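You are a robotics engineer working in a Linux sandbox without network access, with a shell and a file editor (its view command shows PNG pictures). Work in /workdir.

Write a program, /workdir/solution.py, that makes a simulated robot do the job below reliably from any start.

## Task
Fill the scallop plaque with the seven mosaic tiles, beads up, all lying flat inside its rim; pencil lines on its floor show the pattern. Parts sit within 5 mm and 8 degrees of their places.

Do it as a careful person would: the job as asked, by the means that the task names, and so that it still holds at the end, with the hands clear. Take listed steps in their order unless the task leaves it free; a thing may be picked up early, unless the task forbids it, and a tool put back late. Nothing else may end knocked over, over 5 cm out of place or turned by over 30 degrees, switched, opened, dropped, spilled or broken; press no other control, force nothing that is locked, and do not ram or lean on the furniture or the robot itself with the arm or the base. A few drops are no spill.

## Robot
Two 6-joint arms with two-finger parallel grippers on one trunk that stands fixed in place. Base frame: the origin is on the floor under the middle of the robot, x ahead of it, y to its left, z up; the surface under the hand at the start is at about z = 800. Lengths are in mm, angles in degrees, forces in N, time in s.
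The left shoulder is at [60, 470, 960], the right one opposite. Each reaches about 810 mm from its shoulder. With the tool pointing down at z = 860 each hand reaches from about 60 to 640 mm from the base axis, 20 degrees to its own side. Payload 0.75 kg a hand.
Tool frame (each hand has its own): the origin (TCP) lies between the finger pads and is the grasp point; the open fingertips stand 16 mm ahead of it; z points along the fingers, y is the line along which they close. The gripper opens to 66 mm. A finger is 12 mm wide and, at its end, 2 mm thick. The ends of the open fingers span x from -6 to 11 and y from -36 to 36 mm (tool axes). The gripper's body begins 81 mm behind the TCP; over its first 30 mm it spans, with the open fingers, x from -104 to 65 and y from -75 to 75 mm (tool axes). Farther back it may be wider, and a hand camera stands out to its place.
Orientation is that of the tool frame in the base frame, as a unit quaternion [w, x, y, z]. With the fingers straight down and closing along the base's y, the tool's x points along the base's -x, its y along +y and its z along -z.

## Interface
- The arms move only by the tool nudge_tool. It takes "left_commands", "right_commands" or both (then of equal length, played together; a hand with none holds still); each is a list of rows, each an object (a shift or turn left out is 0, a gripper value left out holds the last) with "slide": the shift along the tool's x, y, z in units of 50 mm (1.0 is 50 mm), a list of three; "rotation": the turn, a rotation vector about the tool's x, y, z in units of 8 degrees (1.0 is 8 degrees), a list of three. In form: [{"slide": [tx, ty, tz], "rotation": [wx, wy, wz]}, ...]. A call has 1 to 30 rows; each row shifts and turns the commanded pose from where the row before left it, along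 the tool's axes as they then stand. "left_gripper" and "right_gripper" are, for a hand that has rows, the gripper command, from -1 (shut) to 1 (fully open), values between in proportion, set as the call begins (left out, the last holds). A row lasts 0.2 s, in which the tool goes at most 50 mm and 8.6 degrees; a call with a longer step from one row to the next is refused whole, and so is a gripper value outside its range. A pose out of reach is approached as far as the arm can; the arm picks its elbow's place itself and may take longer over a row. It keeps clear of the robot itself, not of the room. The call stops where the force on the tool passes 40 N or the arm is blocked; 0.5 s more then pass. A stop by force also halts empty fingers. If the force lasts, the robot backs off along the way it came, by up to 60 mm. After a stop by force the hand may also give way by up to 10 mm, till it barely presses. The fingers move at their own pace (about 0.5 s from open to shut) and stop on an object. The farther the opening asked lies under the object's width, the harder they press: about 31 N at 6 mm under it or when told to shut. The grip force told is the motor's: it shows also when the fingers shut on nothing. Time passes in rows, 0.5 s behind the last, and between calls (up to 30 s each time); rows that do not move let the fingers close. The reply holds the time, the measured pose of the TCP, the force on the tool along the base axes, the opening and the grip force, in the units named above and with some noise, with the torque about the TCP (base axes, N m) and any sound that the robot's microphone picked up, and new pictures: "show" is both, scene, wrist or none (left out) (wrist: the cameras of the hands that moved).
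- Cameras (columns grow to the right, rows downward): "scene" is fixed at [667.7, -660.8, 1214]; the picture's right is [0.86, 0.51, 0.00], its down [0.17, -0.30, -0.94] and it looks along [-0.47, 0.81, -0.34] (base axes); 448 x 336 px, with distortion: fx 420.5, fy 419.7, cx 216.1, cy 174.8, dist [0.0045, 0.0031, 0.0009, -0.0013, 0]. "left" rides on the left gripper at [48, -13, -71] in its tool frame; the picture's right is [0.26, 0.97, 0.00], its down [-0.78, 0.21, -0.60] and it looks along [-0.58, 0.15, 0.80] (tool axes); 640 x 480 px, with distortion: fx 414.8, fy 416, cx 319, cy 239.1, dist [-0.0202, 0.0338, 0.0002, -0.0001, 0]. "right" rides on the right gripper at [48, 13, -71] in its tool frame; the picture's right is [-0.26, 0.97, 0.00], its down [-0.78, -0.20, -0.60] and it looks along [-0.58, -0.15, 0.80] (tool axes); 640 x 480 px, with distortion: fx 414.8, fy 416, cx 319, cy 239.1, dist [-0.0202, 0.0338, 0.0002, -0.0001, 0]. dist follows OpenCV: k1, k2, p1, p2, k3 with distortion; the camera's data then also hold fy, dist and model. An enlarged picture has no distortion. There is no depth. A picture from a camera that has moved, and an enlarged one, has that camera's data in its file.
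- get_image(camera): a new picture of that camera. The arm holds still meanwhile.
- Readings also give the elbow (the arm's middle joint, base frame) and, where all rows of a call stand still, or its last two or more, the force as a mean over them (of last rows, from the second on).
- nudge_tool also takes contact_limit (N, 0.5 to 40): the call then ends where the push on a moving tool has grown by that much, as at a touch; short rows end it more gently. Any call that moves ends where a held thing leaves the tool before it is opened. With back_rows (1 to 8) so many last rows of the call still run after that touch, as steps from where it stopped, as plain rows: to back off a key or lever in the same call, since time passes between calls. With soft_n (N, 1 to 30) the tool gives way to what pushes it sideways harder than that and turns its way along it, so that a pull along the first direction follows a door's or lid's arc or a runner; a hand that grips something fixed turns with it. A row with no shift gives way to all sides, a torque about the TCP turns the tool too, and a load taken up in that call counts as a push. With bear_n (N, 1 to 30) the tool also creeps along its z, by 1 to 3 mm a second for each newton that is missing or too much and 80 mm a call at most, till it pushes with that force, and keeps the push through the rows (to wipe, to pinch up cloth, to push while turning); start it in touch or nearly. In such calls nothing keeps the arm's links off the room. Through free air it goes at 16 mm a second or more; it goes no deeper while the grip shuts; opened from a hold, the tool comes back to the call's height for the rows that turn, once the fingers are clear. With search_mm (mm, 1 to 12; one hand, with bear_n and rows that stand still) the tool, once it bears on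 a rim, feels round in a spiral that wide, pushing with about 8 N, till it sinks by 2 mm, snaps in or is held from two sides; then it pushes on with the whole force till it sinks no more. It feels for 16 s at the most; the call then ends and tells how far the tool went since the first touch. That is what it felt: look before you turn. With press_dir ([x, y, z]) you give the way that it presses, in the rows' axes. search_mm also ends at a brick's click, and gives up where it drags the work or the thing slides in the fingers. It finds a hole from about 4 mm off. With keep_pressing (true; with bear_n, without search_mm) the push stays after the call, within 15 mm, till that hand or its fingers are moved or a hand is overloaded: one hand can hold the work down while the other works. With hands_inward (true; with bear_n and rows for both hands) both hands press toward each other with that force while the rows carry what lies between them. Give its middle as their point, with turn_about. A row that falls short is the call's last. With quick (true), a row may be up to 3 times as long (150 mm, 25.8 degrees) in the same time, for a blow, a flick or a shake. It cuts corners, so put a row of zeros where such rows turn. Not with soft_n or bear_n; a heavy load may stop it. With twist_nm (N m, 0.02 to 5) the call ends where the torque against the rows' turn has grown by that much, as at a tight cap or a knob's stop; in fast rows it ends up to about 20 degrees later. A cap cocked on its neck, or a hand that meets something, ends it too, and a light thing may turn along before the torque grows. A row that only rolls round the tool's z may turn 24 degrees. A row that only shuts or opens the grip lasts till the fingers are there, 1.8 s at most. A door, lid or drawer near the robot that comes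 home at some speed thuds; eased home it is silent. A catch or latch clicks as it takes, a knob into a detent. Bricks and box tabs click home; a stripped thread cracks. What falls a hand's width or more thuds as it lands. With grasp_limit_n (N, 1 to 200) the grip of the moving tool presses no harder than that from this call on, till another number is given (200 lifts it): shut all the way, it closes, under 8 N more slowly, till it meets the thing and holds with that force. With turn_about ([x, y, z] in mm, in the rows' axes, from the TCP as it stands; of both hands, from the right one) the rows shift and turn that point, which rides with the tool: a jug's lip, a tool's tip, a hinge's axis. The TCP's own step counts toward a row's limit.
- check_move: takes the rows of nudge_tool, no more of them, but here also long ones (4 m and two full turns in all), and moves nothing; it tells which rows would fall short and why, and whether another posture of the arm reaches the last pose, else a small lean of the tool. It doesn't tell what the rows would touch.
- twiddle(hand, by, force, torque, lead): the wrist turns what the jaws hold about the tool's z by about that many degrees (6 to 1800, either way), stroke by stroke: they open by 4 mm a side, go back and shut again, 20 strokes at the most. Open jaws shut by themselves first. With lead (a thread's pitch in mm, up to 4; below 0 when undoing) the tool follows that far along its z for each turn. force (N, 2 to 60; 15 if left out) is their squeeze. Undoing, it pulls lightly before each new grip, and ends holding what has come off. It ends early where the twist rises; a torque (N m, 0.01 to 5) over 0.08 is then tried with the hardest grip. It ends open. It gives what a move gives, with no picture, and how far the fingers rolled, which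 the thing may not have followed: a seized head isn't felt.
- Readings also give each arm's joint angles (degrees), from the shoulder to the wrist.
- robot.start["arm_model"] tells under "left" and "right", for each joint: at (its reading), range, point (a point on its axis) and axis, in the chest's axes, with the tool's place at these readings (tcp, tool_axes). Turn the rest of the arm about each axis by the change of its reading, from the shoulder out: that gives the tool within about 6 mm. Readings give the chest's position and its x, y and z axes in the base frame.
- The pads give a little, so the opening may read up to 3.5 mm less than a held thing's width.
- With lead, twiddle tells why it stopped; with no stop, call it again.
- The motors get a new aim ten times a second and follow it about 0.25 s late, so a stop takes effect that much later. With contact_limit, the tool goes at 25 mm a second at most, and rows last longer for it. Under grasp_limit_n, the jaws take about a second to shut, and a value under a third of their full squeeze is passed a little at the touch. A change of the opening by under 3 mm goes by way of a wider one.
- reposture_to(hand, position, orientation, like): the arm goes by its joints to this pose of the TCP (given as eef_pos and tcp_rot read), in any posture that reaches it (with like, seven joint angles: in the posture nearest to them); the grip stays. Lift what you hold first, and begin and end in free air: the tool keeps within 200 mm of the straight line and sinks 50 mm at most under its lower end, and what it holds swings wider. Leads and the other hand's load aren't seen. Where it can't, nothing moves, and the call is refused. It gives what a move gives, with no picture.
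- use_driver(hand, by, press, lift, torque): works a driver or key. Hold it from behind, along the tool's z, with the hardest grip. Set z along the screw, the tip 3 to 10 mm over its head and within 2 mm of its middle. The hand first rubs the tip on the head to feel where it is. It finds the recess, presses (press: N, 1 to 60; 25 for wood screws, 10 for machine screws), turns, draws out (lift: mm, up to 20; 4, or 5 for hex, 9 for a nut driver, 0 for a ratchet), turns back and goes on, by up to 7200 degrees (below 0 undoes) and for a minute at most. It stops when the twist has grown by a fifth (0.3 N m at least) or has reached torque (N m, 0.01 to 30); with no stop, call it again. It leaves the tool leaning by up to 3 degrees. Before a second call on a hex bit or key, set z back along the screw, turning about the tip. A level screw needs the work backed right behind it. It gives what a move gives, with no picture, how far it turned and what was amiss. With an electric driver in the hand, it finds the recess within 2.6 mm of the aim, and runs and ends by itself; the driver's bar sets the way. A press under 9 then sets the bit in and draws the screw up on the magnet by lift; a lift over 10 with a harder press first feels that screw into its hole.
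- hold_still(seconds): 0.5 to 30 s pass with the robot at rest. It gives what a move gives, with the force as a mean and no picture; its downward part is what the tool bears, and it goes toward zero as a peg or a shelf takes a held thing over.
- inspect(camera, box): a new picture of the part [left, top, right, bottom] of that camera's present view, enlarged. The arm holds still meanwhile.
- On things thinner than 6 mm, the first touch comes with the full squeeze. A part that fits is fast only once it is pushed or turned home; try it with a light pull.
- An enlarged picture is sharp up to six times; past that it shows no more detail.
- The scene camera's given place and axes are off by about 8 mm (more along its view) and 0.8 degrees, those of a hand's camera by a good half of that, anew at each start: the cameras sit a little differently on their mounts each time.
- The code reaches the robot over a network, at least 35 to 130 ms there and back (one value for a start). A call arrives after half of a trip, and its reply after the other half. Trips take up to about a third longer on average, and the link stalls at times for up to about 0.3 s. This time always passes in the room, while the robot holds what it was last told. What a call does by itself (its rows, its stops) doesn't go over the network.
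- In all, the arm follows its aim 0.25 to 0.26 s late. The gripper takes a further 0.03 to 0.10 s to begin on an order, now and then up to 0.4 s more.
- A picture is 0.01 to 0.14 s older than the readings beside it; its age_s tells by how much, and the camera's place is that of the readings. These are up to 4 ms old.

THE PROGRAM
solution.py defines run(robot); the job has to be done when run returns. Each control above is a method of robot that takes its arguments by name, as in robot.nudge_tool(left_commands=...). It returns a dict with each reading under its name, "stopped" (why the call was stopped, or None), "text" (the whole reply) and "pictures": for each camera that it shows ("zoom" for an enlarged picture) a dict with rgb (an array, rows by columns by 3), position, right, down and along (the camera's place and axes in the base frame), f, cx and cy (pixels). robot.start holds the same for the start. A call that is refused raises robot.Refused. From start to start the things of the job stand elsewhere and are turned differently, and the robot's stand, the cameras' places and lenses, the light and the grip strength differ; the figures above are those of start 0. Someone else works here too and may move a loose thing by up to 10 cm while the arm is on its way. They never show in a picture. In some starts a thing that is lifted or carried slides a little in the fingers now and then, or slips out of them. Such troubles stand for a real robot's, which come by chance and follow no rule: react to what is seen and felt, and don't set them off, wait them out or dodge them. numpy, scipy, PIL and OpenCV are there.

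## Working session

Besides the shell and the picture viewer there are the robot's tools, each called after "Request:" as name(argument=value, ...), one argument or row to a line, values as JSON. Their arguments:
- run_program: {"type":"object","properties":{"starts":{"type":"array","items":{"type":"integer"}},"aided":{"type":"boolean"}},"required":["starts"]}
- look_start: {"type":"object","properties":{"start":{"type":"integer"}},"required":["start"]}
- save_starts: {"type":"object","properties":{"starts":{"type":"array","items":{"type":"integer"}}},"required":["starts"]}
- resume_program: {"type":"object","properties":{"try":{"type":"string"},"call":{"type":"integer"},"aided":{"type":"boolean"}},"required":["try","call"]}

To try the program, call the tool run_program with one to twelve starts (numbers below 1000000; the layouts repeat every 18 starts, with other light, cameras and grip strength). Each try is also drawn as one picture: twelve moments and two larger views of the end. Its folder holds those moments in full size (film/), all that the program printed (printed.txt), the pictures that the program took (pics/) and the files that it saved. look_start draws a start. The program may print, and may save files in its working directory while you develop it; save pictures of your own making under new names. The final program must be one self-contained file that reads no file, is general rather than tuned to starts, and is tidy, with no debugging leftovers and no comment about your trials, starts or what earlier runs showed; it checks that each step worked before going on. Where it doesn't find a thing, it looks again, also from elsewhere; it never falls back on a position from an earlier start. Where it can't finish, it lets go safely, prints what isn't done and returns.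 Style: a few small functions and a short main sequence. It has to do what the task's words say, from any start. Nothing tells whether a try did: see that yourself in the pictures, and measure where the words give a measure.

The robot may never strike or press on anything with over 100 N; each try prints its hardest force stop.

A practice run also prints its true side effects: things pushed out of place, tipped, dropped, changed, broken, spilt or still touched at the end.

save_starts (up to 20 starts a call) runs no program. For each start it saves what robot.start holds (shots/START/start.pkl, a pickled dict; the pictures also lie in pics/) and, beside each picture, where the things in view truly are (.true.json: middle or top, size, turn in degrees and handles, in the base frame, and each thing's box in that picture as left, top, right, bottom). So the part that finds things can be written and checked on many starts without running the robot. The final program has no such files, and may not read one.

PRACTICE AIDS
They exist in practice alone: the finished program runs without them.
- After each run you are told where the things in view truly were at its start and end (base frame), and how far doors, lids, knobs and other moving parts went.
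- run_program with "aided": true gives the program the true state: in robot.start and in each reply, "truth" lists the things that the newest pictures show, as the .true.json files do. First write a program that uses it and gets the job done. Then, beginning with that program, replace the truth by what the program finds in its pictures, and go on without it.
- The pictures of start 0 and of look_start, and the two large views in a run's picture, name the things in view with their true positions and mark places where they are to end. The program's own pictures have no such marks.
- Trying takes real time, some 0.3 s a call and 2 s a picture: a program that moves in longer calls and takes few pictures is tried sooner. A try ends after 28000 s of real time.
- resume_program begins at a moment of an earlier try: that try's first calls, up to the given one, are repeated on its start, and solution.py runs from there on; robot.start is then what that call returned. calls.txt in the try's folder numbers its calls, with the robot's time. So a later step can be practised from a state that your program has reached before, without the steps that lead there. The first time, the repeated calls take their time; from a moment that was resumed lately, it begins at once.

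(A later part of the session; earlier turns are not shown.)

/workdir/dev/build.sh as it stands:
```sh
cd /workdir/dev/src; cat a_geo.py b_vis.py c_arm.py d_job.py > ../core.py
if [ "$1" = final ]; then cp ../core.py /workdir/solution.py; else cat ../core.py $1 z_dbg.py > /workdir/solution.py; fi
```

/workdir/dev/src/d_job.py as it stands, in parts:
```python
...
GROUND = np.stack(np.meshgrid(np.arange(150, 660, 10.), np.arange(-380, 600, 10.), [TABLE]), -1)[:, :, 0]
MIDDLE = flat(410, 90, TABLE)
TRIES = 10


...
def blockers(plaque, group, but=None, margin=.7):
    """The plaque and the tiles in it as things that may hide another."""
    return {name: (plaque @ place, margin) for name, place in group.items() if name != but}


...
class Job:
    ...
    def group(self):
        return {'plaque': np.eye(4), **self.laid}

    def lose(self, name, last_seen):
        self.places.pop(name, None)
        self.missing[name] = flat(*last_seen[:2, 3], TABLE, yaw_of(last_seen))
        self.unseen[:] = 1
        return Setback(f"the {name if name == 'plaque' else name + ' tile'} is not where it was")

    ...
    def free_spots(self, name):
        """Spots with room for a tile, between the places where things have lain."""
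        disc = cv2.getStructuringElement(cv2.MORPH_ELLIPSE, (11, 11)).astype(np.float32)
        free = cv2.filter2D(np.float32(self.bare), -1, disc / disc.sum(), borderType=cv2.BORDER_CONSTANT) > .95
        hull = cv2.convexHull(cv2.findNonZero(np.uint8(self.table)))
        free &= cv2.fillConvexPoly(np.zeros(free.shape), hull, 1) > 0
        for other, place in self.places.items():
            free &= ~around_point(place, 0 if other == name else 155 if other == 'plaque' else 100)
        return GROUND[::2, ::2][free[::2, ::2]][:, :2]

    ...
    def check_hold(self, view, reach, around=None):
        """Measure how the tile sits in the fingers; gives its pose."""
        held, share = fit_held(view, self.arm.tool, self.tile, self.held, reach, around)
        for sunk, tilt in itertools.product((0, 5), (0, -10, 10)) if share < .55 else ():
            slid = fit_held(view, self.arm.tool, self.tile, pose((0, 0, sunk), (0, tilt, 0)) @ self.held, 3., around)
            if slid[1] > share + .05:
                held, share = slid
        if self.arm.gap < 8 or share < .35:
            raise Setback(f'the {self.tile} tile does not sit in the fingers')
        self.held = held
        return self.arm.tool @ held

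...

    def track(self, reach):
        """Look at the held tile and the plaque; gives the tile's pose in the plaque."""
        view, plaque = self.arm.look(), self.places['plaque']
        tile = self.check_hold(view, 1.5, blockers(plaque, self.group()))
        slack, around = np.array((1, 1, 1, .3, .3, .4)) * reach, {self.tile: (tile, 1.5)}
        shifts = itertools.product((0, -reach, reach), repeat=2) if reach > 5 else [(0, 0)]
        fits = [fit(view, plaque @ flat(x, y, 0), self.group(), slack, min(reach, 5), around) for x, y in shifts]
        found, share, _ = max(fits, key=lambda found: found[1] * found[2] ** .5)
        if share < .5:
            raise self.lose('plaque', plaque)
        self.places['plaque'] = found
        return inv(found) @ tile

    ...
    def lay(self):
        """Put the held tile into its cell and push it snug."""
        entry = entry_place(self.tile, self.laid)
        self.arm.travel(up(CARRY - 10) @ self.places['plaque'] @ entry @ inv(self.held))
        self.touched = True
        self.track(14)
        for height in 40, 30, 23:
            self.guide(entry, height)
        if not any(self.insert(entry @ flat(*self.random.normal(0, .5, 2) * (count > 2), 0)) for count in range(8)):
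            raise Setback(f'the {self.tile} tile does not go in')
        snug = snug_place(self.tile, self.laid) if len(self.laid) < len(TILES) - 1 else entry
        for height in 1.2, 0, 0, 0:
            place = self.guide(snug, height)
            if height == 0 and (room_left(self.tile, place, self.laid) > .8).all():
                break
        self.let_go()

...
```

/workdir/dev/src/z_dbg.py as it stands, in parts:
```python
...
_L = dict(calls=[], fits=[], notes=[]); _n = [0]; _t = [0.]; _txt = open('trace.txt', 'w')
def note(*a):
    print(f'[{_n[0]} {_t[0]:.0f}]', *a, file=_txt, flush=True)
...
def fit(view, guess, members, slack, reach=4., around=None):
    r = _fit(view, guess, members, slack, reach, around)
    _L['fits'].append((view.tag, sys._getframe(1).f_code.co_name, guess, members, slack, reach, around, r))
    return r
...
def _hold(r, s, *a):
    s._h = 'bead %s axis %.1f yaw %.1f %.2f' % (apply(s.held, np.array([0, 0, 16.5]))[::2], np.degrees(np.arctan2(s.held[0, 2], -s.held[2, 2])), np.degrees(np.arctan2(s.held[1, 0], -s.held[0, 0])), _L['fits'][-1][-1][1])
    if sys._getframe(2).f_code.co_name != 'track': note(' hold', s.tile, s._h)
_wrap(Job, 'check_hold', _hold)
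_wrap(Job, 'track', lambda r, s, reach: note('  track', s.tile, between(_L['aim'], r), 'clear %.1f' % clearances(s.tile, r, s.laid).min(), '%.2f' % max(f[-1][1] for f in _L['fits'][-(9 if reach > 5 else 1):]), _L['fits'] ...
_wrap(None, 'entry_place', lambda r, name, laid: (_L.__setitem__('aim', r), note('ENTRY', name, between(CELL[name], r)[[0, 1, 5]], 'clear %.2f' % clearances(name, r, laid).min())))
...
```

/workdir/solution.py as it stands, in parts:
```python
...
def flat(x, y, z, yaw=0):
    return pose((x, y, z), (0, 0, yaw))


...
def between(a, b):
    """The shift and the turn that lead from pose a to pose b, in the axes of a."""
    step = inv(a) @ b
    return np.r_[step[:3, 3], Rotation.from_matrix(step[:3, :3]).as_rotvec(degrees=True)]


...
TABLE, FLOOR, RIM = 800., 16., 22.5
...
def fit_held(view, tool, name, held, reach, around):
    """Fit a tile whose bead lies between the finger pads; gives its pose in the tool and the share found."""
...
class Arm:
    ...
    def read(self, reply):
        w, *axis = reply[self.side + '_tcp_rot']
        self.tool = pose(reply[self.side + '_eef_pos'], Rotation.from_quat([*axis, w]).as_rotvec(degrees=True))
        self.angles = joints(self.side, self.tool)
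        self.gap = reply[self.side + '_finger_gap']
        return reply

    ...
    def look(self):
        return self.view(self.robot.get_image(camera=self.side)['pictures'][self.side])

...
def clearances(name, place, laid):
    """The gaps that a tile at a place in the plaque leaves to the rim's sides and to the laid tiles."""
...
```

View /workdir/dev/v.png

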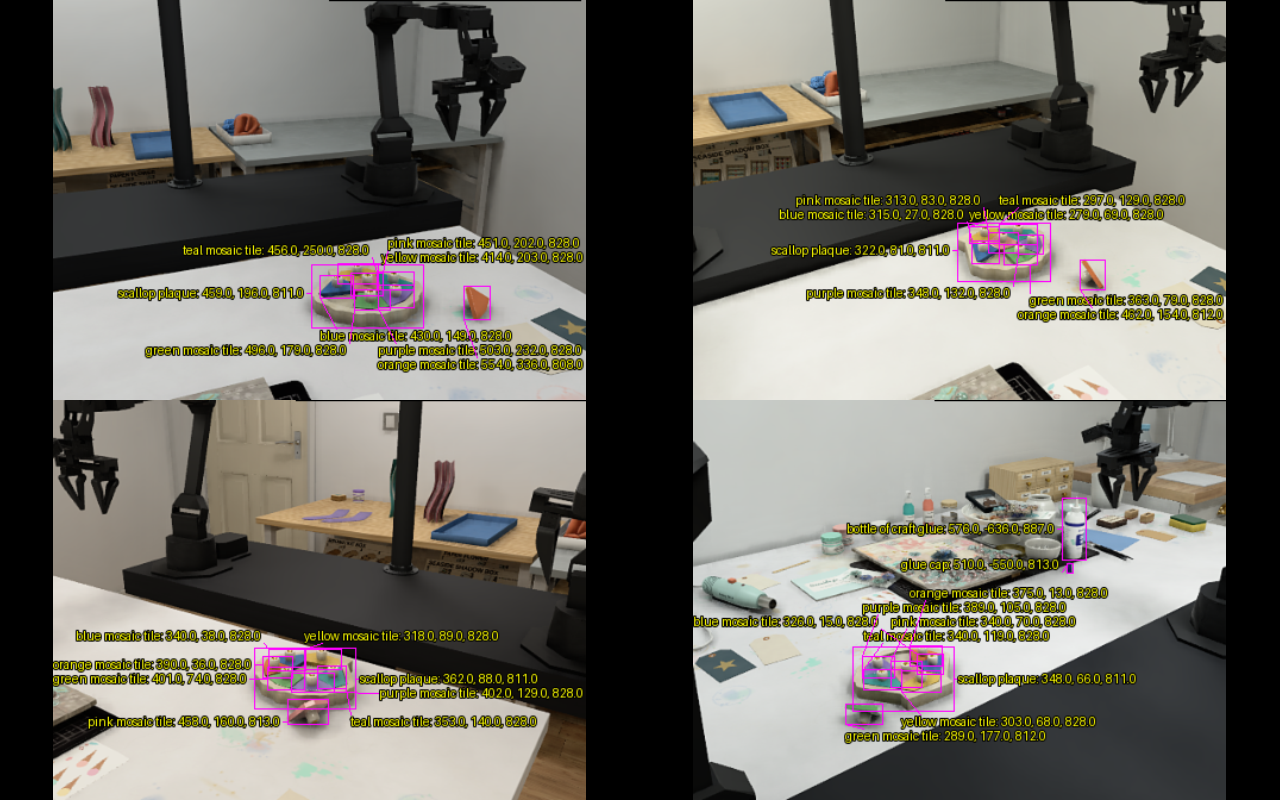

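```bash
cd /workdir/dev/src; python - <<'E'
import re
s=open('d_job.py').read()
s=s.replace('''MIDDLE = flat(410, 90, TABLE)
''','''MIDDLE = flat(410, 90, TABLE)
BASE_PLATE = 185    # how far the robot's own plate reaches ahead
''')
s=s.replace('''        free &= cv2.fillConvexPoly(np.zeros(free.shape), hull, 1) > 0
''','''        free &= (cv2.fillConvexPoly(np.zeros(free.shape), hull, 1) > 0) & (GROUND[..., 0] > BASE_PLATE + 60)
''')
s=s.replace("if slid[1] > share + .05:","if slid[1] > max(first + .1, share):")
s=s.replace('''        held, share = fit_held(view, self.arm.tool, self.tile, self.held, reach, around)
''','''        held, share = fit_held(view, self.arm.tool, self.tile, self.held, reach, around)
        first = share
''')
s=s.replace("self.arm.gap < 8 or share < .35","self.arm.gap < 8 or share < .3")
old=s[s.index("    def track(self, reach):"):s.index("        if share < .5:\n            raise self.lose('plaque'")]
new='''    def track(self, reach, search=0):
        """Look at the held tile and the plaque; gives the tile's pose in the plaque."""
        view, plaque = self.arm.look(), self.places['plaque']
        tile = self.check_hold(view, 1.5, blockers(plaque, self.group()))
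        slack, around, fits = np.array((1, 1, 1, .3, .3, .4)) * reach, {self.tile: (tile, 1.5)}, []
        for x, y in sorted(itertools.product(range(-search, search + 1, 12), repeat=2), key=norm):
            fits.append(fit(view, plaque @ flat(x, y, 0), self.group(), slack, min(reach, 5), around))
            if fits[-1][1] > .73:
                break
        found, share, _ = max(fits, key=lambda found: found[1] * found[2] ** .5)
'''
s=s.replace(old,new).replace("self.track(14)","self.track(14, search=48)")
open('d_job.py','w').write(s)
d=open('z_dbg.py').read()
d=d.replace("""lambda r, s, reach: note('  track', s.tile, between(_L['aim'], r), 'clear %.1f' % clearances(s.tile, r, s.laid).min(), '%.2f' % max(f[-1][1] for f in _L['fits'][-(9 if reach > 5 else 1):]), _L['fits'][-1][-1][2], s._h)""",
"""lambda r, s, reach, **k: note('  track', s.tile, between(_L['aim'], r), 'clear %.1f' % clearances(s.tile, r, s.laid).min(), ['%.2f %d' % f[-1][1:] for f in _L['fits'][-82:] if f[-1][0] is s.places['plaque']][0], s._h)""")
d=d.replace("_L['fits'][-1][-1][1])\n    if sys","max(f[-1][1] for f in _L['fits'][-7:] if f[0] == _L['fits'][-1][0]))\n    if sys")
open('z_dbg.py','w').write(d)
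E
grep -n "first" d_job.py; cd ..; sh build.sh; python -c "import ast;ast.parse(open('/workdir/solution.py').read())"
```

```text
107:        """Look over the table for the missing things, first round the places where they were seen last."""
162:        first = share
165:            if slid[1] > max(first + .1, share):
```

Request:
run_program(
  starts=[54,55,56,57,58,59,60,61,62,63,64,65],
)

```text
start 54: the program ran to its end; ended at 493 s after 400 calls; force stops 0; side effects: none; picture: runs/018_start54/film.png
truly, at the start (base frame, mm): scallop plaque middle [423.0, 157.0, 811.0], turned 7.0 degrees; yellow mosaic tile middle [404.0, 8.0, 812.0], turned 39.0 degrees; teal mosaic tile middle [312.0, -146.0, 812.0], turned -21.0 degrees; pink mosaic tile middle [536.0, 437.0, 812.0], turned 65.0 degrees; blue mosaic tile middle [412.0, 355.0, 812.0], turned -22.0 degrees; purple mosaic tile middle [444.0, -137.0, 812.0], turned -1.0 degrees; green mosaic tile middle [313.0, 304.0, 812.0], turned 2.0 degrees; orange mosaic tile middle [389.0, 439.0, 812.0], turned 1.0 degrees; printed sheet of ice creams middle [712.0, 17.0, 801.0], its own corners [[663.0, 59.0, 800.0], [661.0, -21.0, 800.0], [761.0, -24.0, 800.0], [763.0, 56.0, 800.0]], 100% lying open
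truly, at the end (base frame, mm): scallop plaque middle [423.0, 157.0, 811.0], turned 7.0 degrees; yellow mosaic tile middle [428.0, 113.0, 828.0], turned 6.0 degrees; teal mosaic tile middle [372.0, 141.0, 828.0], turned 7.0 degrees; pink mosaic tile middle [422.0, 151.0, 828.0], turned 6.0 degrees; blue mosaic tile middle [476.0, 143.0, 828.0], turned 7.0 degrees; purple mosaic tile middle [377.0, 192.0, 828.0], turned 7.0 degrees; green mosaic tile middle [430.0, 198.0, 828.0], turned 7.0 degrees; orange mosaic tile middle [470.0, 193.0, 828.0], turned 7.0 degrees; glue cap middle [560.0, -450.0, 813.0], turned -90.0 degrees; bottle of craft glue middle [626.0, -536.0, 887.0], turned -70.0 degrees; silver filigree bead middle [642.0, -438.0, 828.0], turned 137.0 degrees; pearl middle [647.0, -450.0, 824.0], turned -10.0 degrees; pearl middle [656.0, -472.0, 827.0], turned 71.0 degrees; pearl middle [658.0, -446.0, 829.0], turned 18.0 degrees; pearl middle [657.0, -436.0, 823.0], turned 36.0 degrees; white bowl of pearls middle [660.0, -454.0, 828.0], turned -90.0 degrees
the blue tile is not where it was
All seven tiles are laid.
calls 399 robot s 493.1 real s 902 cpu 74

start 55: the program ran to its end; ended at 433 s after 357 calls; force stops 0; side effects: none; picture: runs/018_start55/film.png
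truly, at the start (base frame, mm): scallop plaque middle [459.0, 196.0, 811.0], turned -99.0 degrees; yellow mosaic tile middle [467.0, -23.0, 812.0], turned -56.0 degrees; teal mosaic tile middle [349.0, -114.0, 812.0], turned 90.0 degrees; pink mosaic tile middle [366.0, 369.0, 812.0], turned 76.0 degrees; blue mosaic tile middle [521.0, 362.0, 812.0], turned -10.0 degrees; purple mosaic tile middle [345.0, 5.0, 812.0], turned 106.0 degrees; green mosaic tile middle [314.0, 218.0, 812.0], turned 152.0 degrees; orange mosaic tile middle [531.0, 453.0, 812.0], turned -57.0 degrees; cream chipboard tag middle [655.0, 350.0, 801.0], turned -94.0 degrees; dark tag with a powdered star middle [655.0, 445.0, 801.0], turned -81.0 degrees; printed sheet of ice creams middle [712.0, 67.0, 801.0], its own corners [[663.0, 109.0, 800.0], [661.0, 29.0, 800.0], [761.0, 26.0, 800.0], [763.0, 106.0, 800.0]], 100% lying open; pale pink flower middle [748.0, -115.0, 827.0], turned -90.0 degrees
truly, at the end (base frame, mm): scallop plaque middle [459.0, 196.0, 811.0], turned -99.0 degrees; yellow mosaic tile middle [415.0, 204.0, 828.0], turned -100.0 degrees; teal mosaic tile middle [456.0, 249.0, 828.0], turned -99.0 degrees; pink mosaic tile middle [454.0, 200.0, 828.0], turned -100.0 degrees; blue mosaic tile middle [430.0, 149.0, 828.0], turned -100.0 degrees; purple mosaic tile middle [504.0, 231.0, 828.0], turned -99.0 degrees; green mosaic tile middle [495.0, 177.0, 828.0], turned -99.0 degrees; orange mosaic tile middle [481.0, 141.0, 828.0], turned -100.0 degrees; glue cap middle [560.0, -400.0, 813.0], turned -90.0 degrees; bottle of craft glue middle [626.0, -486.0, 887.0], turned -70.0 degrees; wide flat brush middle [603.0, -598.0, 804.0], turned -9.0 degrees; round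 brush middle [596.0, -617.0, 803.0], turned -6.0 degrees; silver filigree bead middle [642.0, -388.0, 828.0], turned 137.0 degrees; pearl middle [647.0, -400.0, 824.0], turned -10.0 degrees; black brush in the water pot middle [668.0, -529.0, 863.0], turned 53.0 degrees; fine liner brush middle [612.0, -612.0, 803.0], turned -8.0 degrees
All seven tiles are laid.
calls 357 robot s 432.9 real s 831 cpu 74

start 56: the program ran to its end; ended at 487 s after 393 calls; force stops 0; side effects: none; picture: runs/018_start56/film.png
truly, at the start (base frame, mm): scallop plaque middle [302.0, 131.0, 811.0], turned -85.0 degrees; yellow mosaic tile middle [425.0, -114.0, 812.0], turned 172.0 degrees; teal mosaic tile middle [285.0, -145.0, 812.0], turned 116.0 degrees; pink mosaic tile middle [315.0, 357.0, 812.0], turned -175.0 degrees; blue mosaic tile middle [437.0, 304.0, 812.0], turned -32.0 degrees; purple mosaic tile middle [263.0, -30.0, 812.0], turned -145.0 degrees; green mosaic tile middle [479.0, 395.0, 812.0], turned 60.0 degrees; orange mosaic tile middle [473.0, 182.0, 812.0], turned -119.0 degrees; printed sheet of ice creams middle [662.0, -33.0, 801.0], its own corners [[613.0, 9.0, 800.0], [611.0, -71.0, 800.0], [711.0, -74.0, 800.0], [713.0, 6.0, 800.0]], 100% lying open; cream chipboard tag middle [605.0, 250.0, 801.0], turned -94.0 degrees; pale pink flower middle [698.0, -215.0, 827.0], turned -90.0 degrees; dark tag with a powdered star middle [605.0, 345.0, 801.0], turned -81.0 degrees; mint daisy middle [746.0, -72.0, 813.0], turned -61.0 degrees; periwinkle daisy middle [743.0, -100.0, 818.0], turned -61.0 degrees
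truly, at the end (base frame, mm): scallop plaque middle [302.0, 131.0, 811.0], turned -85.0 degrees; yellow mosaic tile middle [257.0, 127.0, 828.0], turned -85.0 degrees; teal mosaic tile middle [286.0, 182.0, 828.0], turned -85.0 degrees; pink mosaic tile middle [294.0, 134.0, 828.0], turned -85.0 degrees; blue mosaic tile middle [285.0, 79.0, 828.0], turned -85.0 degrees; purple mosaic tile middle [337.0, 176.0, 828.0], turned -84.0 degrees; green mosaic tile middle [342.0, 121.0, 828.0], turned -85.0 degrees; orange mosaic tile middle [335.0, 83.0, 828.0], turned -85.0 degrees; glue cap middle [510.0, -500.0, 813.0], turned -90.0 degrees; bottle of craft glue middle [576.0, -586.0, 887.0], turned -70.0 degrees; silver filigree bead middle [592.0, -488.0, 828.0], turned 137.0 degrees; pearl middle [594.0, -511.0, 825.0], turned -19.0 degrees; pearl middle [594.0, -524.0, 827.0], turned 66.0 degrees; pearl middle [597.0, -500.0, 824.0], turned -10.0 degrees; pearl middle [608.0, -496.0, 829.0], turned 18.0 degrees; pearl middle [607.0, -486.0, 823.0], turned 36.0 degrees
the pink tile is not where it was
All seven tiles are laid.
calls 392 robot s 487.3 real s 902 cpu 75

start 57: the program ran to its end; ended at 656 s after 471 calls; force stops 0; side effects: none; picture: runs/018_start57/film.png
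truly, at the start (base frame, mm): scallop plaque middle [473.0, 83.0, 811.0], turned -91.0 degrees; yellow mosaic tile middle [420.0, -61.0, 812.0], turned 11.0 degrees; teal mosaic tile middle [426.0, -262.0, 812.0], turned 147.0 degrees; pink mosaic tile middle [558.0, 252.0, 812.0], turned -74.0 degrees; blue mosaic tile middle [595.0, 41.0, 812.0], turned -92.0 degrees; purple mosaic tile middle [534.0, -234.0, 812.0], turned 137.0 degrees; green mosaic tile middle [415.0, 255.0, 812.0], turned 176.0 degrees; orange mosaic tile middle [548.0, 339.0, 812.0], turned 114.0 degrees
truly, at the end (base frame, mm): scallop plaque middle [473.0, 83.0, 811.0], turned -91.0 degrees; yellow mosaic tile middle [428.0, 83.0, 828.0], turned -91.0 degrees; teal mosaic tile middle [464.0, 136.0, 828.0], turned -92.0 degrees; pink mosaic tile middle [467.0, 85.0, 828.0], turned -91.0 degrees; blue mosaic tile middle [453.0, 32.0, 828.0], turned -91.0 degrees; purple mosaic tile middle [513.0, 123.0, 828.0], turned -91.0 degrees; green mosaic tile middle [511.0, 68.0, 828.0], turned -92.0 degrees; orange mosaic tile middle [503.0, 32.0, 828.0], turned -91.0 degrees; glue cap middle [660.0, -550.0, 813.0], turned -90.0 degrees
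the yellow tile is not where it was
All seven tiles are laid.
calls 471 robot s 655.9 real s 1111 cpu 91

start 58: the program ran to its end; ended at 539 s after 403 calls; force stops 0; side effects: none; picture: runs/018_start58/film.png
truly, at the start (base frame, mm): scallop plaque middle [322.0, 81.0, 811.0], turned -75.0 degrees; yellow mosaic tile middle [266.0, -170.0, 812.0], turned -61.0 degrees; teal mosaic tile middle [389.0, -270.0, 812.0], turned -50.0 degrees; pink mosaic tile middle [255.0, 290.0, 812.0], turned 70.0 degrees; blue mosaic tile middle [411.0, 268.0, 812.0], turned -160.0 degrees; purple mosaic tile middle [362.0, -118.0, 812.0], turned 133.0 degrees; green mosaic tile middle [501.0, 114.0, 812.0], turned 41.0 degrees; orange mosaic tile middle [478.0, 350.0, 812.0], turned 90.0 degrees; cream chipboard tag middle [605.0, 250.0, 801.0], turned -94.0 degrees; dark tag with a powdered star middle [605.0, 345.0, 801.0], turned -81.0 degrees; printed sheet of ice creams middle [662.0, -33.0, 801.0], its own corners [[613.0, 9.0, 800.0], [611.0, -71.0, 800.0], [711.0, -74.0, 800.0], [713.0, 6.0, 800.0]], 100% lying open; pale pink flower middle [698.0, -215.0, 827.0], turned -90.0 degrees; periwinkle daisy middle [743.0, -100.0, 818.0], turned -61.0 degrees
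truly, at the end (base frame, mm): scallop plaque middle [322.0, 81.0, 811.0], turned -74.0 degrees; yellow mosaic tile middle [280.0, 69.0, 828.0], turned -74.0 degrees; teal mosaic tile middle [298.0, 129.0, 828.0], turned -74.0 degrees; pink mosaic tile middle [315.0, 83.0, 828.0], turned -74.0 degrees; blue mosaic tile middle [317.0, 26.0, 828.0], turned -75.0 degrees; purple mosaic tile middle [348.0, 132.0, 828.0], turned -74.0 degrees; green mosaic tile middle [363.0, 79.0, 828.0], turned -75.0 degrees; orange mosaic tile middle [364.0, 40.0, 828.0], turned -75.0 degrees; glue cap middle [510.0, -500.0, 813.0], turned -90.0 degrees; bottle of craft glue middle [576.0, -586.0, 887.0], turned -70.0 degrees; silver filigree bead middle [592.0, -488.0, 828.0], turned 137.0 degrees; pearl middle [594.0, -511.0, 825.0], turned -19.0 degrees; pearl middle [594.0, -524.0, 827.0], turned 66.0 degrees; pearl middle [597.0, -500.0, 824.0], turned -10.0 degrees; pearl middle [608.0, -496.0, 829.0], turned 18.0 degrees; pearl middle [606.0, -522.0, 827.0], turned 71.0 degrees
the yellow tile is not where it was
All seven tiles are laid.
calls 403 robot s 539.0 real s 958 cpu 78

start 59: the program ran to its end; ended at 575 s after 436 calls; force stops 0; side effects: none; picture: runs/018_start59/film.png
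truly, at the start (base frame, mm): scallop plaque middle [362.0, 88.0, 811.0], turned -91.0 degrees; yellow mosaic tile middle [414.0, -118.0, 812.0], turned -82.0 degrees; teal mosaic tile middle [462.0, -237.0, 812.0], turned 23.0 degrees; pink mosaic tile middle [465.0, 238.0, 812.0], turned 162.0 degrees; blue mosaic tile middle [359.0, 307.0, 812.0], turned -47.0 degrees; purple mosaic tile middle [340.0, -178.0, 812.0], turned 89.0 degrees; green mosaic tile middle [578.0, 97.0, 812.0], turned -146.0 degrees; orange mosaic tile middle [299.0, 393.0, 812.0], turned -94.0 degrees; cream chipboard tag middle [655.0, 250.0, 801.0], turned -94.0 degrees; dark tag with a powdered star middle [655.0, 345.0, 801.0], turned -81.0 degrees; printed sheet of ice creams middle [712.0, -33.0, 801.0], its own corners [[663.0, 9.0, 800.0], [661.0, -71.0, 800.0], [761.0, -74.0, 800.0], [763.0, 6.0, 800.0]], 100% lying open
truly, at the end (base frame, mm): scallop plaque middle [362.0, 88.0, 811.0], turned -91.0 degrees; yellow mosaic tile middle [317.0, 88.0, 828.0], turned -91.0 degrees; teal mosaic tile middle [352.0, 141.0, 828.0], turned -91.0 degrees; pink mosaic tile middle [356.0, 92.0, 828.0], turned -91.0 degrees; blue mosaic tile middle [341.0, 37.0, 828.0], turned -91.0 degrees; purple mosaic tile middle [402.0, 129.0, 828.0], turned -91.0 degrees; green mosaic tile middle [401.0, 74.0, 828.0], turned -91.0 degrees; orange mosaic tile middle [391.0, 38.0, 828.0], turned -91.0 degrees; glue cap middle [560.0, -500.0, 813.0], turned -90.0 degrees; bottle of craft glue middle [626.0, -586.0, 887.0], turned -70.0 degrees; pearl middle [647.0, -500.0, 824.0], turned -10.0 degrees; pearl middle [658.0, -496.0, 829.0], turned 18.0 degrees; pearl middle [656.0, -522.0, 827.0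], turned 71.0 degrees; pearl middle [657.0, -486.0, 823.0], turned 36.0 degrees; white bowl of pearls middle [660.0, -504.0, 828.0], turned -90.0 degrees; silver filigree bead middle [661.0, -508.0, 825.0], turned 99.0 degrees
the yellow tile is not where it was
All seven tiles are laid.
calls 436 robot s 574.5 real s 1006 cpu 83

start 60: the program ran to its end; ended at 1139 s after 966 calls; force stops 0; side effects: none; picture: runs/018_start60/film.png
truly, at the start (base frame, mm): scallop plaque middle [483.0, 41.0, 811.0], turned -161.0 degrees; yellow mosaic tile middle [477.0, -103.0, 812.0], turned -3.0 degrees; teal mosaic tile middle [513.0, -203.0, 812.0], turned 149.0 degrees; pink mosaic tile middle [415.0, 317.0, 812.0], turned -62.0 degrees; blue mosaic tile middle [548.0, 211.0, 812.0], turned 34.0 degrees; purple mosaic tile middle [400.0, -246.0, 812.0], turned -119.0 degrees; green mosaic tile middle [452.0, 190.0, 812.0], turned 3.0 degrees; orange mosaic tile middle [631.0, 266.0, 812.0], turned -99.0 degrees; cream chipboard tag middle [755.0, 200.0, 801.0], turned -94.0 degrees
truly, at the end (base frame, mm): scallop plaque middle [483.0, 41.0, 811.0], turned -161.0 degrees; yellow mosaic tile middle [467.0, 83.0, 828.0], turned -160.0 degrees; teal mosaic tile middle [529.0, 68.0, 828.0], turned -161.0 degrees; pink mosaic tile middle [485.0, 47.0, 828.0], turned -161.0 degrees; blue mosaic tile middle [430.0, 41.0, 828.0], turned -161.0 degrees; purple mosaic tile middle [535.0, 17.0, 828.0], turned -161.0 degrees; green mosaic tile middle [485.0, 0.0, 828.0], turned -161.0 degrees; orange mosaic tile middle [447.0, -6.0, 828.0], turned -161.0 degrees; glue cap middle [660.0, -550.0, 813.0], turned -90.0 degrees
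truly, parts that move: switch of the heat tool slides from 0 (shut) to 10 (open) mm: 0 at the start, 0 to 0 on the way, 0 at the end
the teal tile is not where it was
the blue tile does not go in
the blue tile does not go in
the orange tile is not where it was
All seven tiles are laid.
calls 966 robot s 1138.9 real s 2166 cpu 194

start 61: the program ran to its end; ended at 415 s after 342 calls; force stops 0; side effects: none; picture: runs/018_start61/film.png
truly, at the start (base frame, mm): scallop plaque middle [348.0, -4.0, 811.0], turned -18.0 degrees; yellow mosaic tile middle [269.0, -172.0, 812.0], turned 175.0 degrees; teal mosaic tile middle [279.0, -247.0, 812.0], turned -72.0 degrees; pink mosaic tile middle [250.0, 318.0, 812.0], turned 73.0 degrees; blue mosaic tile middle [412.0, 246.0, 812.0], turned -56.0 degrees; purple mosaic tile middle [374.0, -216.0, 812.0], turned 73.0 degrees; green mosaic tile middle [310.0, 176.0, 812.0], turned -86.0 degrees; orange mosaic tile middle [464.0, 362.0, 812.0], turned 79.0 degrees; cream chipboard tag middle [605.0, 200.0, 801.0], turned -94.0 degrees; dark tag with a powdered star middle [605.0, 295.0, 801.0], turned -81.0 degrees
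truly, at the end (base frame, mm): scallop plaque middle [348.0, -4.0, 811.0], turned -18.0 degrees; yellow mosaic tile middle [334.0, -47.0, 828.0], turned -18.0 degrees; teal mosaic tile middle [296.0, 2.0, 828.0], turned -18.0 degrees; pink mosaic tile middle [344.0, -10.0, 828.0], turned -18.0 degrees; blue mosaic tile middle [391.0, -39.0, 828.0], turned -19.0 degrees; purple mosaic tile middle [321.0, 47.0, 828.0], turned -18.0 degrees; green mosaic tile middle [371.0, 29.0, 828.0], turned -18.0 degrees; orange mosaic tile middle [406.0, 9.0, 828.0], turned -18.0 degrees; glue cap middle [510.0, -550.0, 813.0], turned -90.0 degrees; bottle of craft glue middle [576.0, -636.0, 887.0], turned -70.0 degrees; silver filigree bead middle [592.0, -538.0, 828.0], turned 137.0 degrees; pearl middle [594.0, -561.0, 825.0], turned -19.0 degrees; pearl middle [597.0, -550.0, 824.0], turned -10.0 degrees; pearl middle [594.0, -574.0, 827.0], turned 66.0 degrees; pearl middle [608.0, -546.0, 829.0], turned 18.0 degrees; pearl middle [607.0, -536.0, 823.0], turned 36.0 degrees
the blue tile is not where it was
All seven tiles are laid.
calls 342 robot s 414.8 real s 825 cpu 72

start 62: the program ran to its end; ended at 611 s after 441 calls; force stops 0; side effects: none; picture: runs/018_start62/film.png
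truly, at the start (base frame, mm): scallop plaque middle [348.0, 66.0, 811.0], turned -93.0 degrees; yellow mosaic tile middle [239.0, -91.0, 812.0], turned -18.0 degrees; teal mosaic tile middle [399.0, -250.0, 812.0], turned 90.0 degrees; pink mosaic tile middle [295.0, 350.0, 812.0], turned 81.0 degrees; blue mosaic tile middle [391.0, 279.0, 812.0], turned 159.0 degrees; purple mosaic tile middle [264.0, -215.0, 812.0], turned -150.0 degrees; green mosaic tile middle [282.0, 243.0, 812.0], turned -14.0 degrees; orange mosaic tile middle [501.0, 154.0, 812.0], turned -85.0 degrees; cream chipboard tag middle [605.0, 200.0, 801.0], turned -94.0 degrees; dark tag with a powdered star middle [605.0, 295.0, 801.0], turned -81.0 degrees; printed sheet of ice creams middle [662.0, -83.0, 801.0], its own corners [[613.0, -41.0, 800.0], [611.0, -121.0, 800.0], [711.0, -124.0, 800.0], [713.0, -44.0, 800.0]], 100% lying open; pale pink flower middle [698.0, -265.0, 827.0], turned -90.0 degrees; mint daisy middle [746.0, -122.0, 813.0], turned -61.0 degrees; periwinkle daisy middle [743.0, -150.0, 818.0], turned -61.0 degrees
truly, at the end (base frame, mm): scallop plaque middle [348.0, 66.0, 811.0], turned -93.0 degrees; yellow mosaic tile middle [304.0, 68.0, 828.0], turned -93.0 degrees; teal mosaic tile middle [341.0, 119.0, 828.0], turned -93.0 degrees; pink mosaic tile middle [341.0, 70.0, 828.0], turned -93.0 degrees; blue mosaic tile middle [325.0, 17.0, 828.0], turned -93.0 degrees; purple mosaic tile middle [390.0, 105.0, 828.0], turned -93.0 degrees; green mosaic tile middle [386.0, 51.0, 828.0], turned -93.0 degrees; orange mosaic tile middle [375.0, 13.0, 828.0], turned -93.0 degrees; glue cap middle [510.0, -550.0, 813.0], turned -90.0 degrees; bottle of craft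 glue middle [576.0, -636.0, 887.0], turned -70.0 degrees; silver filigree bead middle [592.0, -538.0, 828.0], turned 137.0 degrees; pearl middle [594.0, -561.0, 825.0], turned -19.0 degrees; pearl middle [597.0, -550.0, 824.0], turned -10.0 degrees; pearl middle [594.0, -574.0, 827.0], turned 66.0 degrees; pearl middle [608.0, -546.0, 829.0], turned 18.0 degrees; pearl middle [607.0, -536.0, 823.0], turned 36.0 degrees
the left arm was stopped: stopped in row 6 (left hand): the held thing left the tool; the commanded pose is now the measured one
the teal tile is not where it was
All seven tiles are laid.
calls 441 robot s 611.3 real s 1075 cpu 93

start 63: the program ran to its end; ended at 503 s after 405 calls; force stops 0; side effects: none; picture: runs/018_start63/film.png
truly, at the start (base frame, mm): scallop plaque middle [317.0, 143.0, 811.0], turned -80.0 degrees; yellow mosaic tile middle [409.0, -68.0, 812.0], turned 124.0 degrees; teal mosaic tile middle [351.0, -162.0, 812.0], turned 101.0 degrees; pink mosaic tile middle [243.0, 331.0, 812.0], turned -121.0 degrees; blue mosaic tile middle [472.0, 119.0, 812.0], turned 99.0 degrees; purple mosaic tile middle [268.0, -18.0, 812.0], turned 65.0 degrees; green mosaic tile middle [352.0, 392.0, 812.0], turned 74.0 degrees; orange mosaic tile middle [466.0, 245.0, 812.0], turned 9.0 degrees; printed sheet of ice creams middle [662.0, -33.0, 801.0], its own corners [[613.0, 9.0, 800.0], [611.0, -71.0, 800.0], [711.0, -74.0, 800.0], [713.0, 6.0, 800.0]], 100% lying open; dark tag with a powdered star middle [605.0, 345.0, 801.0], turned -81.0 degrees; cream chipboard tag middle [605.0, 250.0, 801.0], turned -94.0 degrees; pale pink flower middle [698.0, -215.0, 827.0], turned -90.0 degrees; periwinkle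 daisy middle [743.0, -100.0, 818.0], turned -61.0 degrees; mint daisy middle [746.0, -72.0, 813.0], turned -61.0 degrees
truly, at the end (base frame, mm): scallop plaque middle [317.0, 143.0, 811.0], turned -80.0 degrees; yellow mosaic tile middle [273.0, 136.0, 828.0], turned -80.0 degrees; teal mosaic tile middle [298.0, 194.0, 828.0], turned -80.0 degrees; pink mosaic tile middle [310.0, 145.0, 828.0], turned -80.0 degrees; blue mosaic tile middle [306.0, 89.0, 828.0], turned -80.0 degrees; purple mosaic tile middle [349.0, 191.0, 828.0], turned -80.0 degrees; green mosaic tile middle [358.0, 136.0, 828.0], turned -80.0 degrees; orange mosaic tile middle [356.0, 98.0, 828.0], turned -80.0 degrees; glue cap middle [510.0, -500.0, 813.0], turned -90.0 degrees; bottle of craft glue middle [576.0, -586.0, 887.0], turned -70.0 degrees; silver filigree bead middle [592.0, -488.0, 828.0], turned 137.0 degrees; pearl middle [594.0, -511.0, 825.0], turned -19.0 degrees; pearl middle [594.0, -524.0, 827.0], turned 66.0 degrees; pearl middle [597.0, -500.0, 824.0], turned -10.0 degrees; pearl middle [608.0, -496.0, 829.0], turned 18.0 degrees; pearl middle [607.0, -486.0, 823.0], turned 36.0 degrees
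the left arm was stopped: stopped in row 6 (left hand): the held thing left the tool; the commanded pose is now the measured one
the teal tile is not where it was
All seven tiles are laid.
calls 405 robot s 503.1 real s 921 cpu 75

start 64: the program ran to its end; ended at 573 s after 459 calls; force stops 0; side effects: none; picture: runs/018_start64/film.png
truly, at the start (base frame, mm): scallop plaque middle [417.0, 123.0, 811.0], turned -99.0 degrees; yellow mosaic tile middle [382.0, -215.0, 812.0], turned 67.0 degrees; teal mosaic tile middle [525.0, -152.0, 812.0], turned -39.0 degrees; pink mosaic tile middle [405.0, 369.0, 812.0], turned 3.0 degrees; blue mosaic tile middle [619.0, 127.0, 812.0], turned 22.0 degrees; purple mosaic tile middle [407.0, -115.0, 812.0], turned -121.0 degrees; green mosaic tile middle [568.0, 218.0, 812.0], turned 22.0 degrees; orange mosaic tile middle [509.0, 359.0, 812.0], turned -121.0 degrees; cream chipboard tag middle [705.0, 250.0, 801.0], turned -94.0 degrees; dark tag with a powdered star middle [705.0, 345.0, 801.0], turned -81.0 degrees
truly, at the end (base frame, mm): scallop plaque middle [417.0, 123.0, 811.0], turned -99.0 degrees; yellow mosaic tile middle [372.0, 129.0, 828.0], turned -99.0 degrees; teal mosaic tile middle [414.0, 176.0, 828.0], turned -99.0 degrees; pink mosaic tile middle [409.0, 127.0, 828.0], turned -99.0 degrees; blue mosaic tile middle [388.0, 76.0, 828.0], turned -99.0 degrees; purple mosaic tile middle [461.0, 158.0, 828.0], turned -99.0 degrees; green mosaic tile middle [453.0, 103.0, 828.0], turned -99.0 degrees; orange mosaic tile middle [439.0, 68.0, 828.0], turned -99.0 degrees; glue cap middle [610.0, -500.0, 813.0], turned -90.0 degrees; bottle of craft glue middle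 [676.0, -586.0, 887.0], turned -70.0 degrees; pearl middle [697.0, -500.0, 824.0], turned -10.0 degrees; pearl middle [708.0, -496.0, 829.0], turned 18.0 degrees; pearl middle [707.0, -486.0, 823.0], turned 36.0 degrees; pearl middle [706.0, -522.0, 827.0], turned 71.0 degrees; white bowl of pearls middle [710.0, -504.0, 828.0], turned -90.0 degrees; silver filigree bead middle [711.0, -508.0, 825.0], turned 99.0 degrees
truly, parts that move: switch of the heat tool slides from 0 (shut) to 10 (open) mm: 0 at the start, 0 to 0 on the way, 0 at the end
All seven tiles are laid.
calls 459 robot s 573.4 real s 1010 cpu 73

start 65: the program ran to its end; ended at 555 s after 444 calls; force stops 0; side effects: none; picture: runs/018_start65/film.png
truly, at the start (base frame, mm): scallop plaque middle [536.0, 203.0, 811.0], turned -169.0 degrees; yellow mosaic tile middle [568.0, 58.0, 812.0], turned -4.0 degrees; teal mosaic tile middle [547.0, -193.0, 812.0], turned -120.0 degrees; pink mosaic tile middle [465.0, 478.0, 812.0], turned 140.0 degrees; blue mosaic tile middle [535.0, 362.0, 812.0], turned -169.0 degrees; purple mosaic tile middle [435.0, -54.0, 812.0], turned -115.0 degrees; green mosaic tile middle [428.0, 353.0, 812.0], turned 59.0 degrees; orange mosaic tile middle [633.0, 382.0, 812.0], turned 159.0 degrees; glue cap middle [660.0, -450.0, 813.0], turned -90.0 degrees; bottle of craft glue middle [726.0, -536.0, 887.0], turned -70.0 degrees; round brush middle [696.0, -667.0, 803.0], turned -6.0 degrees; wide flat brush middle [703.0, -648.0, 804.0], turned -9.0 degrees; fine liner brush middle [712.0, -662.0, 803.0], turned -8.0 degrees; black brush in the water pot middle [768.0, -579.0, 863.0], turned 53.0 degrees; black brush in the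 water pot middle [774.0, -583.0, 862.0], turned 53.0 degrees; black brush in the water pot middle [783.0, -591.0, 864.0], turned 53.0 degrees
truly, at the end (base frame, mm): scallop plaque middle [536.0, 203.0, 811.0], turned -169.0 degrees; yellow mosaic tile middle [527.0, 246.0, 828.0], turned -170.0 degrees; teal mosaic tile middle [585.0, 223.0, 828.0], turned -169.0 degrees; pink mosaic tile middle [538.0, 209.0, 828.0], turned -169.0 degrees; blue mosaic tile middle [482.0, 213.0, 828.0], turned -169.0 degrees; purple mosaic tile middle [584.0, 171.0, 828.0], turned -169.0 degrees; green mosaic tile middle [529.0, 162.0, 828.0], turned -169.0 degrees; orange mosaic tile middle [491.0, 164.0, 828.0], turned -169.0 degrees; glue cap middle [660.0, -450.0, 813.0], turned -90.0 degrees; bottle of craft glue middle [726.0, -536.0, 887.0], turned -70.0 degrees
truly, parts that move: switch of the heat tool slides from 0 (shut) to 10 (open) mm: 0 at the start, 0 to 0 on the way, 0 at the end
the teal tile is not where it was
the orange tile is not where it was
All seven tiles are laid.
calls 444 robot s 555.3 real s 1005 cpu 81
```

```bash
cd /workdir; cp solution.py dev/good_0956.py; grep -n "ROUTE\|SETBACK\|ENTRY\|INSERT\|LAID" runs/018_start60/trace.txt | cut -c1-220; for s in 54 55 56 57 58 59 60 61 62 63 64 65; do echo -n "$s: "; grep "INSERT.*False" runs/018_start$s/trace.txt | awk '{printf $4" "}'; echo; done
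```

```text
15:[12 25] ROUTE yellow [ 475.4 -106.   795.6    0.2    1.3   -1.8] 22 cost 11.7 right 345 0 [390. -60. 800.   0.   0. 120.]
43:[45 68] ROUTE yellow [390.7 -58.9 801.8   0.   -0.3 120.1] 22 cost 6.9 left 180 -17 None
56:[64 93] ENTRY yellow [ 0.   3.1 -0. ] clear 2.71
75:[82 111] INSERT yellow True
85:[92 124] LAID yellow [ 0.5 -0.4  0.4] 0.2;
86:[92 124] ROUTE teal [ 506.6 -206.2  796.2    2.6    0.4  150.7] 50 cost 12.6 right 240 0 [390. -80. 800.   0.   0. 180.]
115:[126 171] ROUTE teal [391.9 -78.2 801.7  -0.9  -0.9 179.8] 50 cost 8.6 left 135 -24 None
121:[132 185] SETBACK the teal tile is not where it was
125:[135 189] ROUTE teal [ 464.5  -93.8  779.1   -1.7    6.8 -177.3] 46 cost 12.7 right 225 0 [390. -80. 800.   0.   0. 180.]
154:[169 235] ROUTE teal [ 391.2  -78.3  801.9    0.7    0.8 -180. ] 48 cost 9.3 left 270 24 None
167:[188 260] ENTRY teal [ 2.7  3.2 -0.6] clear 1.75
186:[206 277] INSERT teal True
198:[218 290] LAID teal [-0.5  0.4 -0. ] 0.1; yellow [ 0.4 -0.4  0.4] 0.1;
199:[218 290] ROUTE blue [534.1 243.4 798.4   3.6   2.9  35. ] 52 cost 8.7 left 345 0 [550. 220. 800.   0.   0. -60.]
228:[252 336] ROUTE blue [552.2 218.1 798.4   0.   -0.9 -60.1] 52 cost 4.2 left 75 -9 None
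239:[268 353] ENTRY blue [-3.1  4.9  0.4] clear 1.49
258:[286 370] INSERT blue True
268:[296 380] LAID blue [ 0.  -0.2  0.7] 0.3; teal [-0.4  0.8  0.1] 0.1; yellow [ 0.6 -0.1  0.6] 0.3;
269:[296 380] ROUTE purple [ 393.4 -253.3  798.7   -1.4    1.2 -118.6] 70 cost 14.0 right 195 0 [390. -80. 800.   0.   0. 180.]
298:[330 426] ROUTE purple [390.9 -78.3 801.6  -0.5  -0.5 180. ] 70 cost 9.6 left 120 -24 None
310:[347 450] ENTRY purple [ 7.  -0.4 -1.1] clear 1.47
329:[365 467] INSERT purple True
339:[375 477] LAID blue [-0.1 -0.3  0.6] 0.3; teal [-0.7  0.9  0.1] -0.3; yellow [0.5 0.  0.5] 0.3; purple [-1.   0.8  0.3] -0.5;
340:[375 477] ROUTE orange [623.3 304.  794.1   0.2   4.  -97.1] 83 cost 5.7 left 90 -17 None
350:[390 493] ENTRY orange [-4.5  0.6  0.6] clear 1.91
369:[408 510] INSERT orange True
383:[424 531] LAID teal [-0.5  1.   0. ] -0.2; purple [-0.9  0.8  0.4] -0.6; yellow [0.4 0.  0.4] 0.4;
384:[424 531] ROUTE blue [ 422.8   59.3  806.2   -5.7   18.3 -158.4] 83 cost 6.0 left 135 -9 None
395:[441 550] ENTRY blue [-3.4  5.6  0.4] clear 1.43
418:[463 577] INSERT blue False
433:[477 590] INSERT blue False
448:[491 603] INSERT blue False
463:[505 616] INSERT blue False
478:[519 629] INSERT blue False
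493:[533 641] INSERT blue False
508:[547 654] INSERT blue False
523:[561 667] INSERT blue False
524:[561 667] SETBACK the blue tile does not go in
549:[586 701] LAID teal [-0.9  1.   0. ] -0.5; yellow [ 0.2 -0.   0.1] 0.6; purple [-1.1  0.8  0.1] -0.7;
550:[586 701] ROUTE blue [ 550.6  199.3  799.     0.3   -0.4 -150. ] 84 cost 5.2 left 345 17 None
560:[601 720] ENTRY blue [-3.2  5.1  0.4] clear 1.47
583:[623 748] INSERT blue False
598:[637 759] INSERT blue False
613:[651 772] INSERT blue False
628:[665 784] INSERT blue False
643:[679 796] INSERT blue False
658:[693 808] INSERT blue False
673:[707 821] INSERT blue False
682:[715 828] INSERT blue False
683:[715 828] SETBACK the blue tile does not go in
707:[739 861] LAID teal [-0.6  0.8 -0.2] -0.2; yellow [ 0.2 -0.2  0.2] 0.4; purple [-0.8  0.5  0.1] -0.2;
708:[739 861] ROUTE orange [ 433.4   24.5  811.8   -6.    19.9 -158.8] 71 cost 7.4 right 210 -17 None
711:[742 874] SETBACK the orange tile is not where it was
715:[746 879] ROUTE orange [ 442.7    7.7  808.5    1.8    1.4 -159.5] 89 cost 7.0 left 135 -17 None
726:[762 900] ENTRY orange [-1.8 -1.8  0. ] clear 3.08
745:[780 922] INSERT orange True
759:[794 936] LAID teal [-0.9  0.9 -0. ] -0.5; yellow [ 0.  -0.1  0.2] 0.6; orange [-0.5  0.9  0.1] 0.0; purple [-1.3  0.6  0.2] -0.7;
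760:[794 936] ENTRY green [-1.2 -0.9  0.1] clear 0.94
761:[794 936] ROUTE green [444.4 218.9 798.8   3.1   2.    5.5] 102 cost 13.2 left 30 0 [ 570.  300.  800.   -0.   -0. -120.]
790:[828 982] ENTRY green [-1.2 -0.9  0.1] clear 0.94
791:[828 982] ROUTE green [ 572.5  298.9  800.7    0.6   -0.7 -120. ] 102 cost 8.4 left 105 -24 None
802:[844 1000] ENTRY green [-1.2 -0.9  0.1] clear 0.94
821:[862 1019] INSERT green True
835:[876 1033] LAID teal [-0.9  0.9  0. ] -0.5; green [-1.9  1.1 -0. ] -0.3; purple [-1.4  0.7  0.2] -0.8; yellow [ 0.2 -0.   0.2] 0.6; orange [-0.4  0.9  0.4] 0.1;
836:[876 1033] ROUTE pink [406.1 341.6 808.3   1.3   3.4 -59.6] 121 cost 5.9 left 120 -9 None
846:[891 1052] ENTRY pink [-0.5  0.1  0.1] clear 1.17
865:[909 1070] INSERT pink True
877:[922 1085] LAID teal [-1.  1. -0.] -0.6; purple [-1.4  0.7  0.3] -0.8; yellow [0.4 0.1 0.3] 0.5; orange [-0.3  1.   0.5] 0.1; green [-1.9  1.   0.2] -0.3; pink [-1.8  1.1  0.2] 0.2;
878:[922 1085] ROUTE blue [ 552.3  199.3  799.7    0.7   -0.6 -120.3] 145 cost 5.9 left 45 -9 None
888:[937 1102] ENTRY blue [-0.5  0.7  0.2] clear 0.68
907:[955 1119] INSERT blue True
916:[965 1131] LAID teal [-0.9  0.8 -0.3] -0.5; green [-1.7  0.8  0. ] -0.1; blue [-1.7  2.  -0.1] 0.2; pink [-1.5  1.  -0.2] 0.3; purple [-1.1  0.4  0.2] -0.4; yellow [ 0.2 -0.2  0.3] 0.4; orange [-0.4  1.3  0.3] -0.4;
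54: 
55: 
56: 
57: 
58: 
59: 
60: blue blue blue blue blue blue blue blue blue blue blue blue blue blue blue blue 
61: purple purple 
62: 
63: 
64: 
65: 
```

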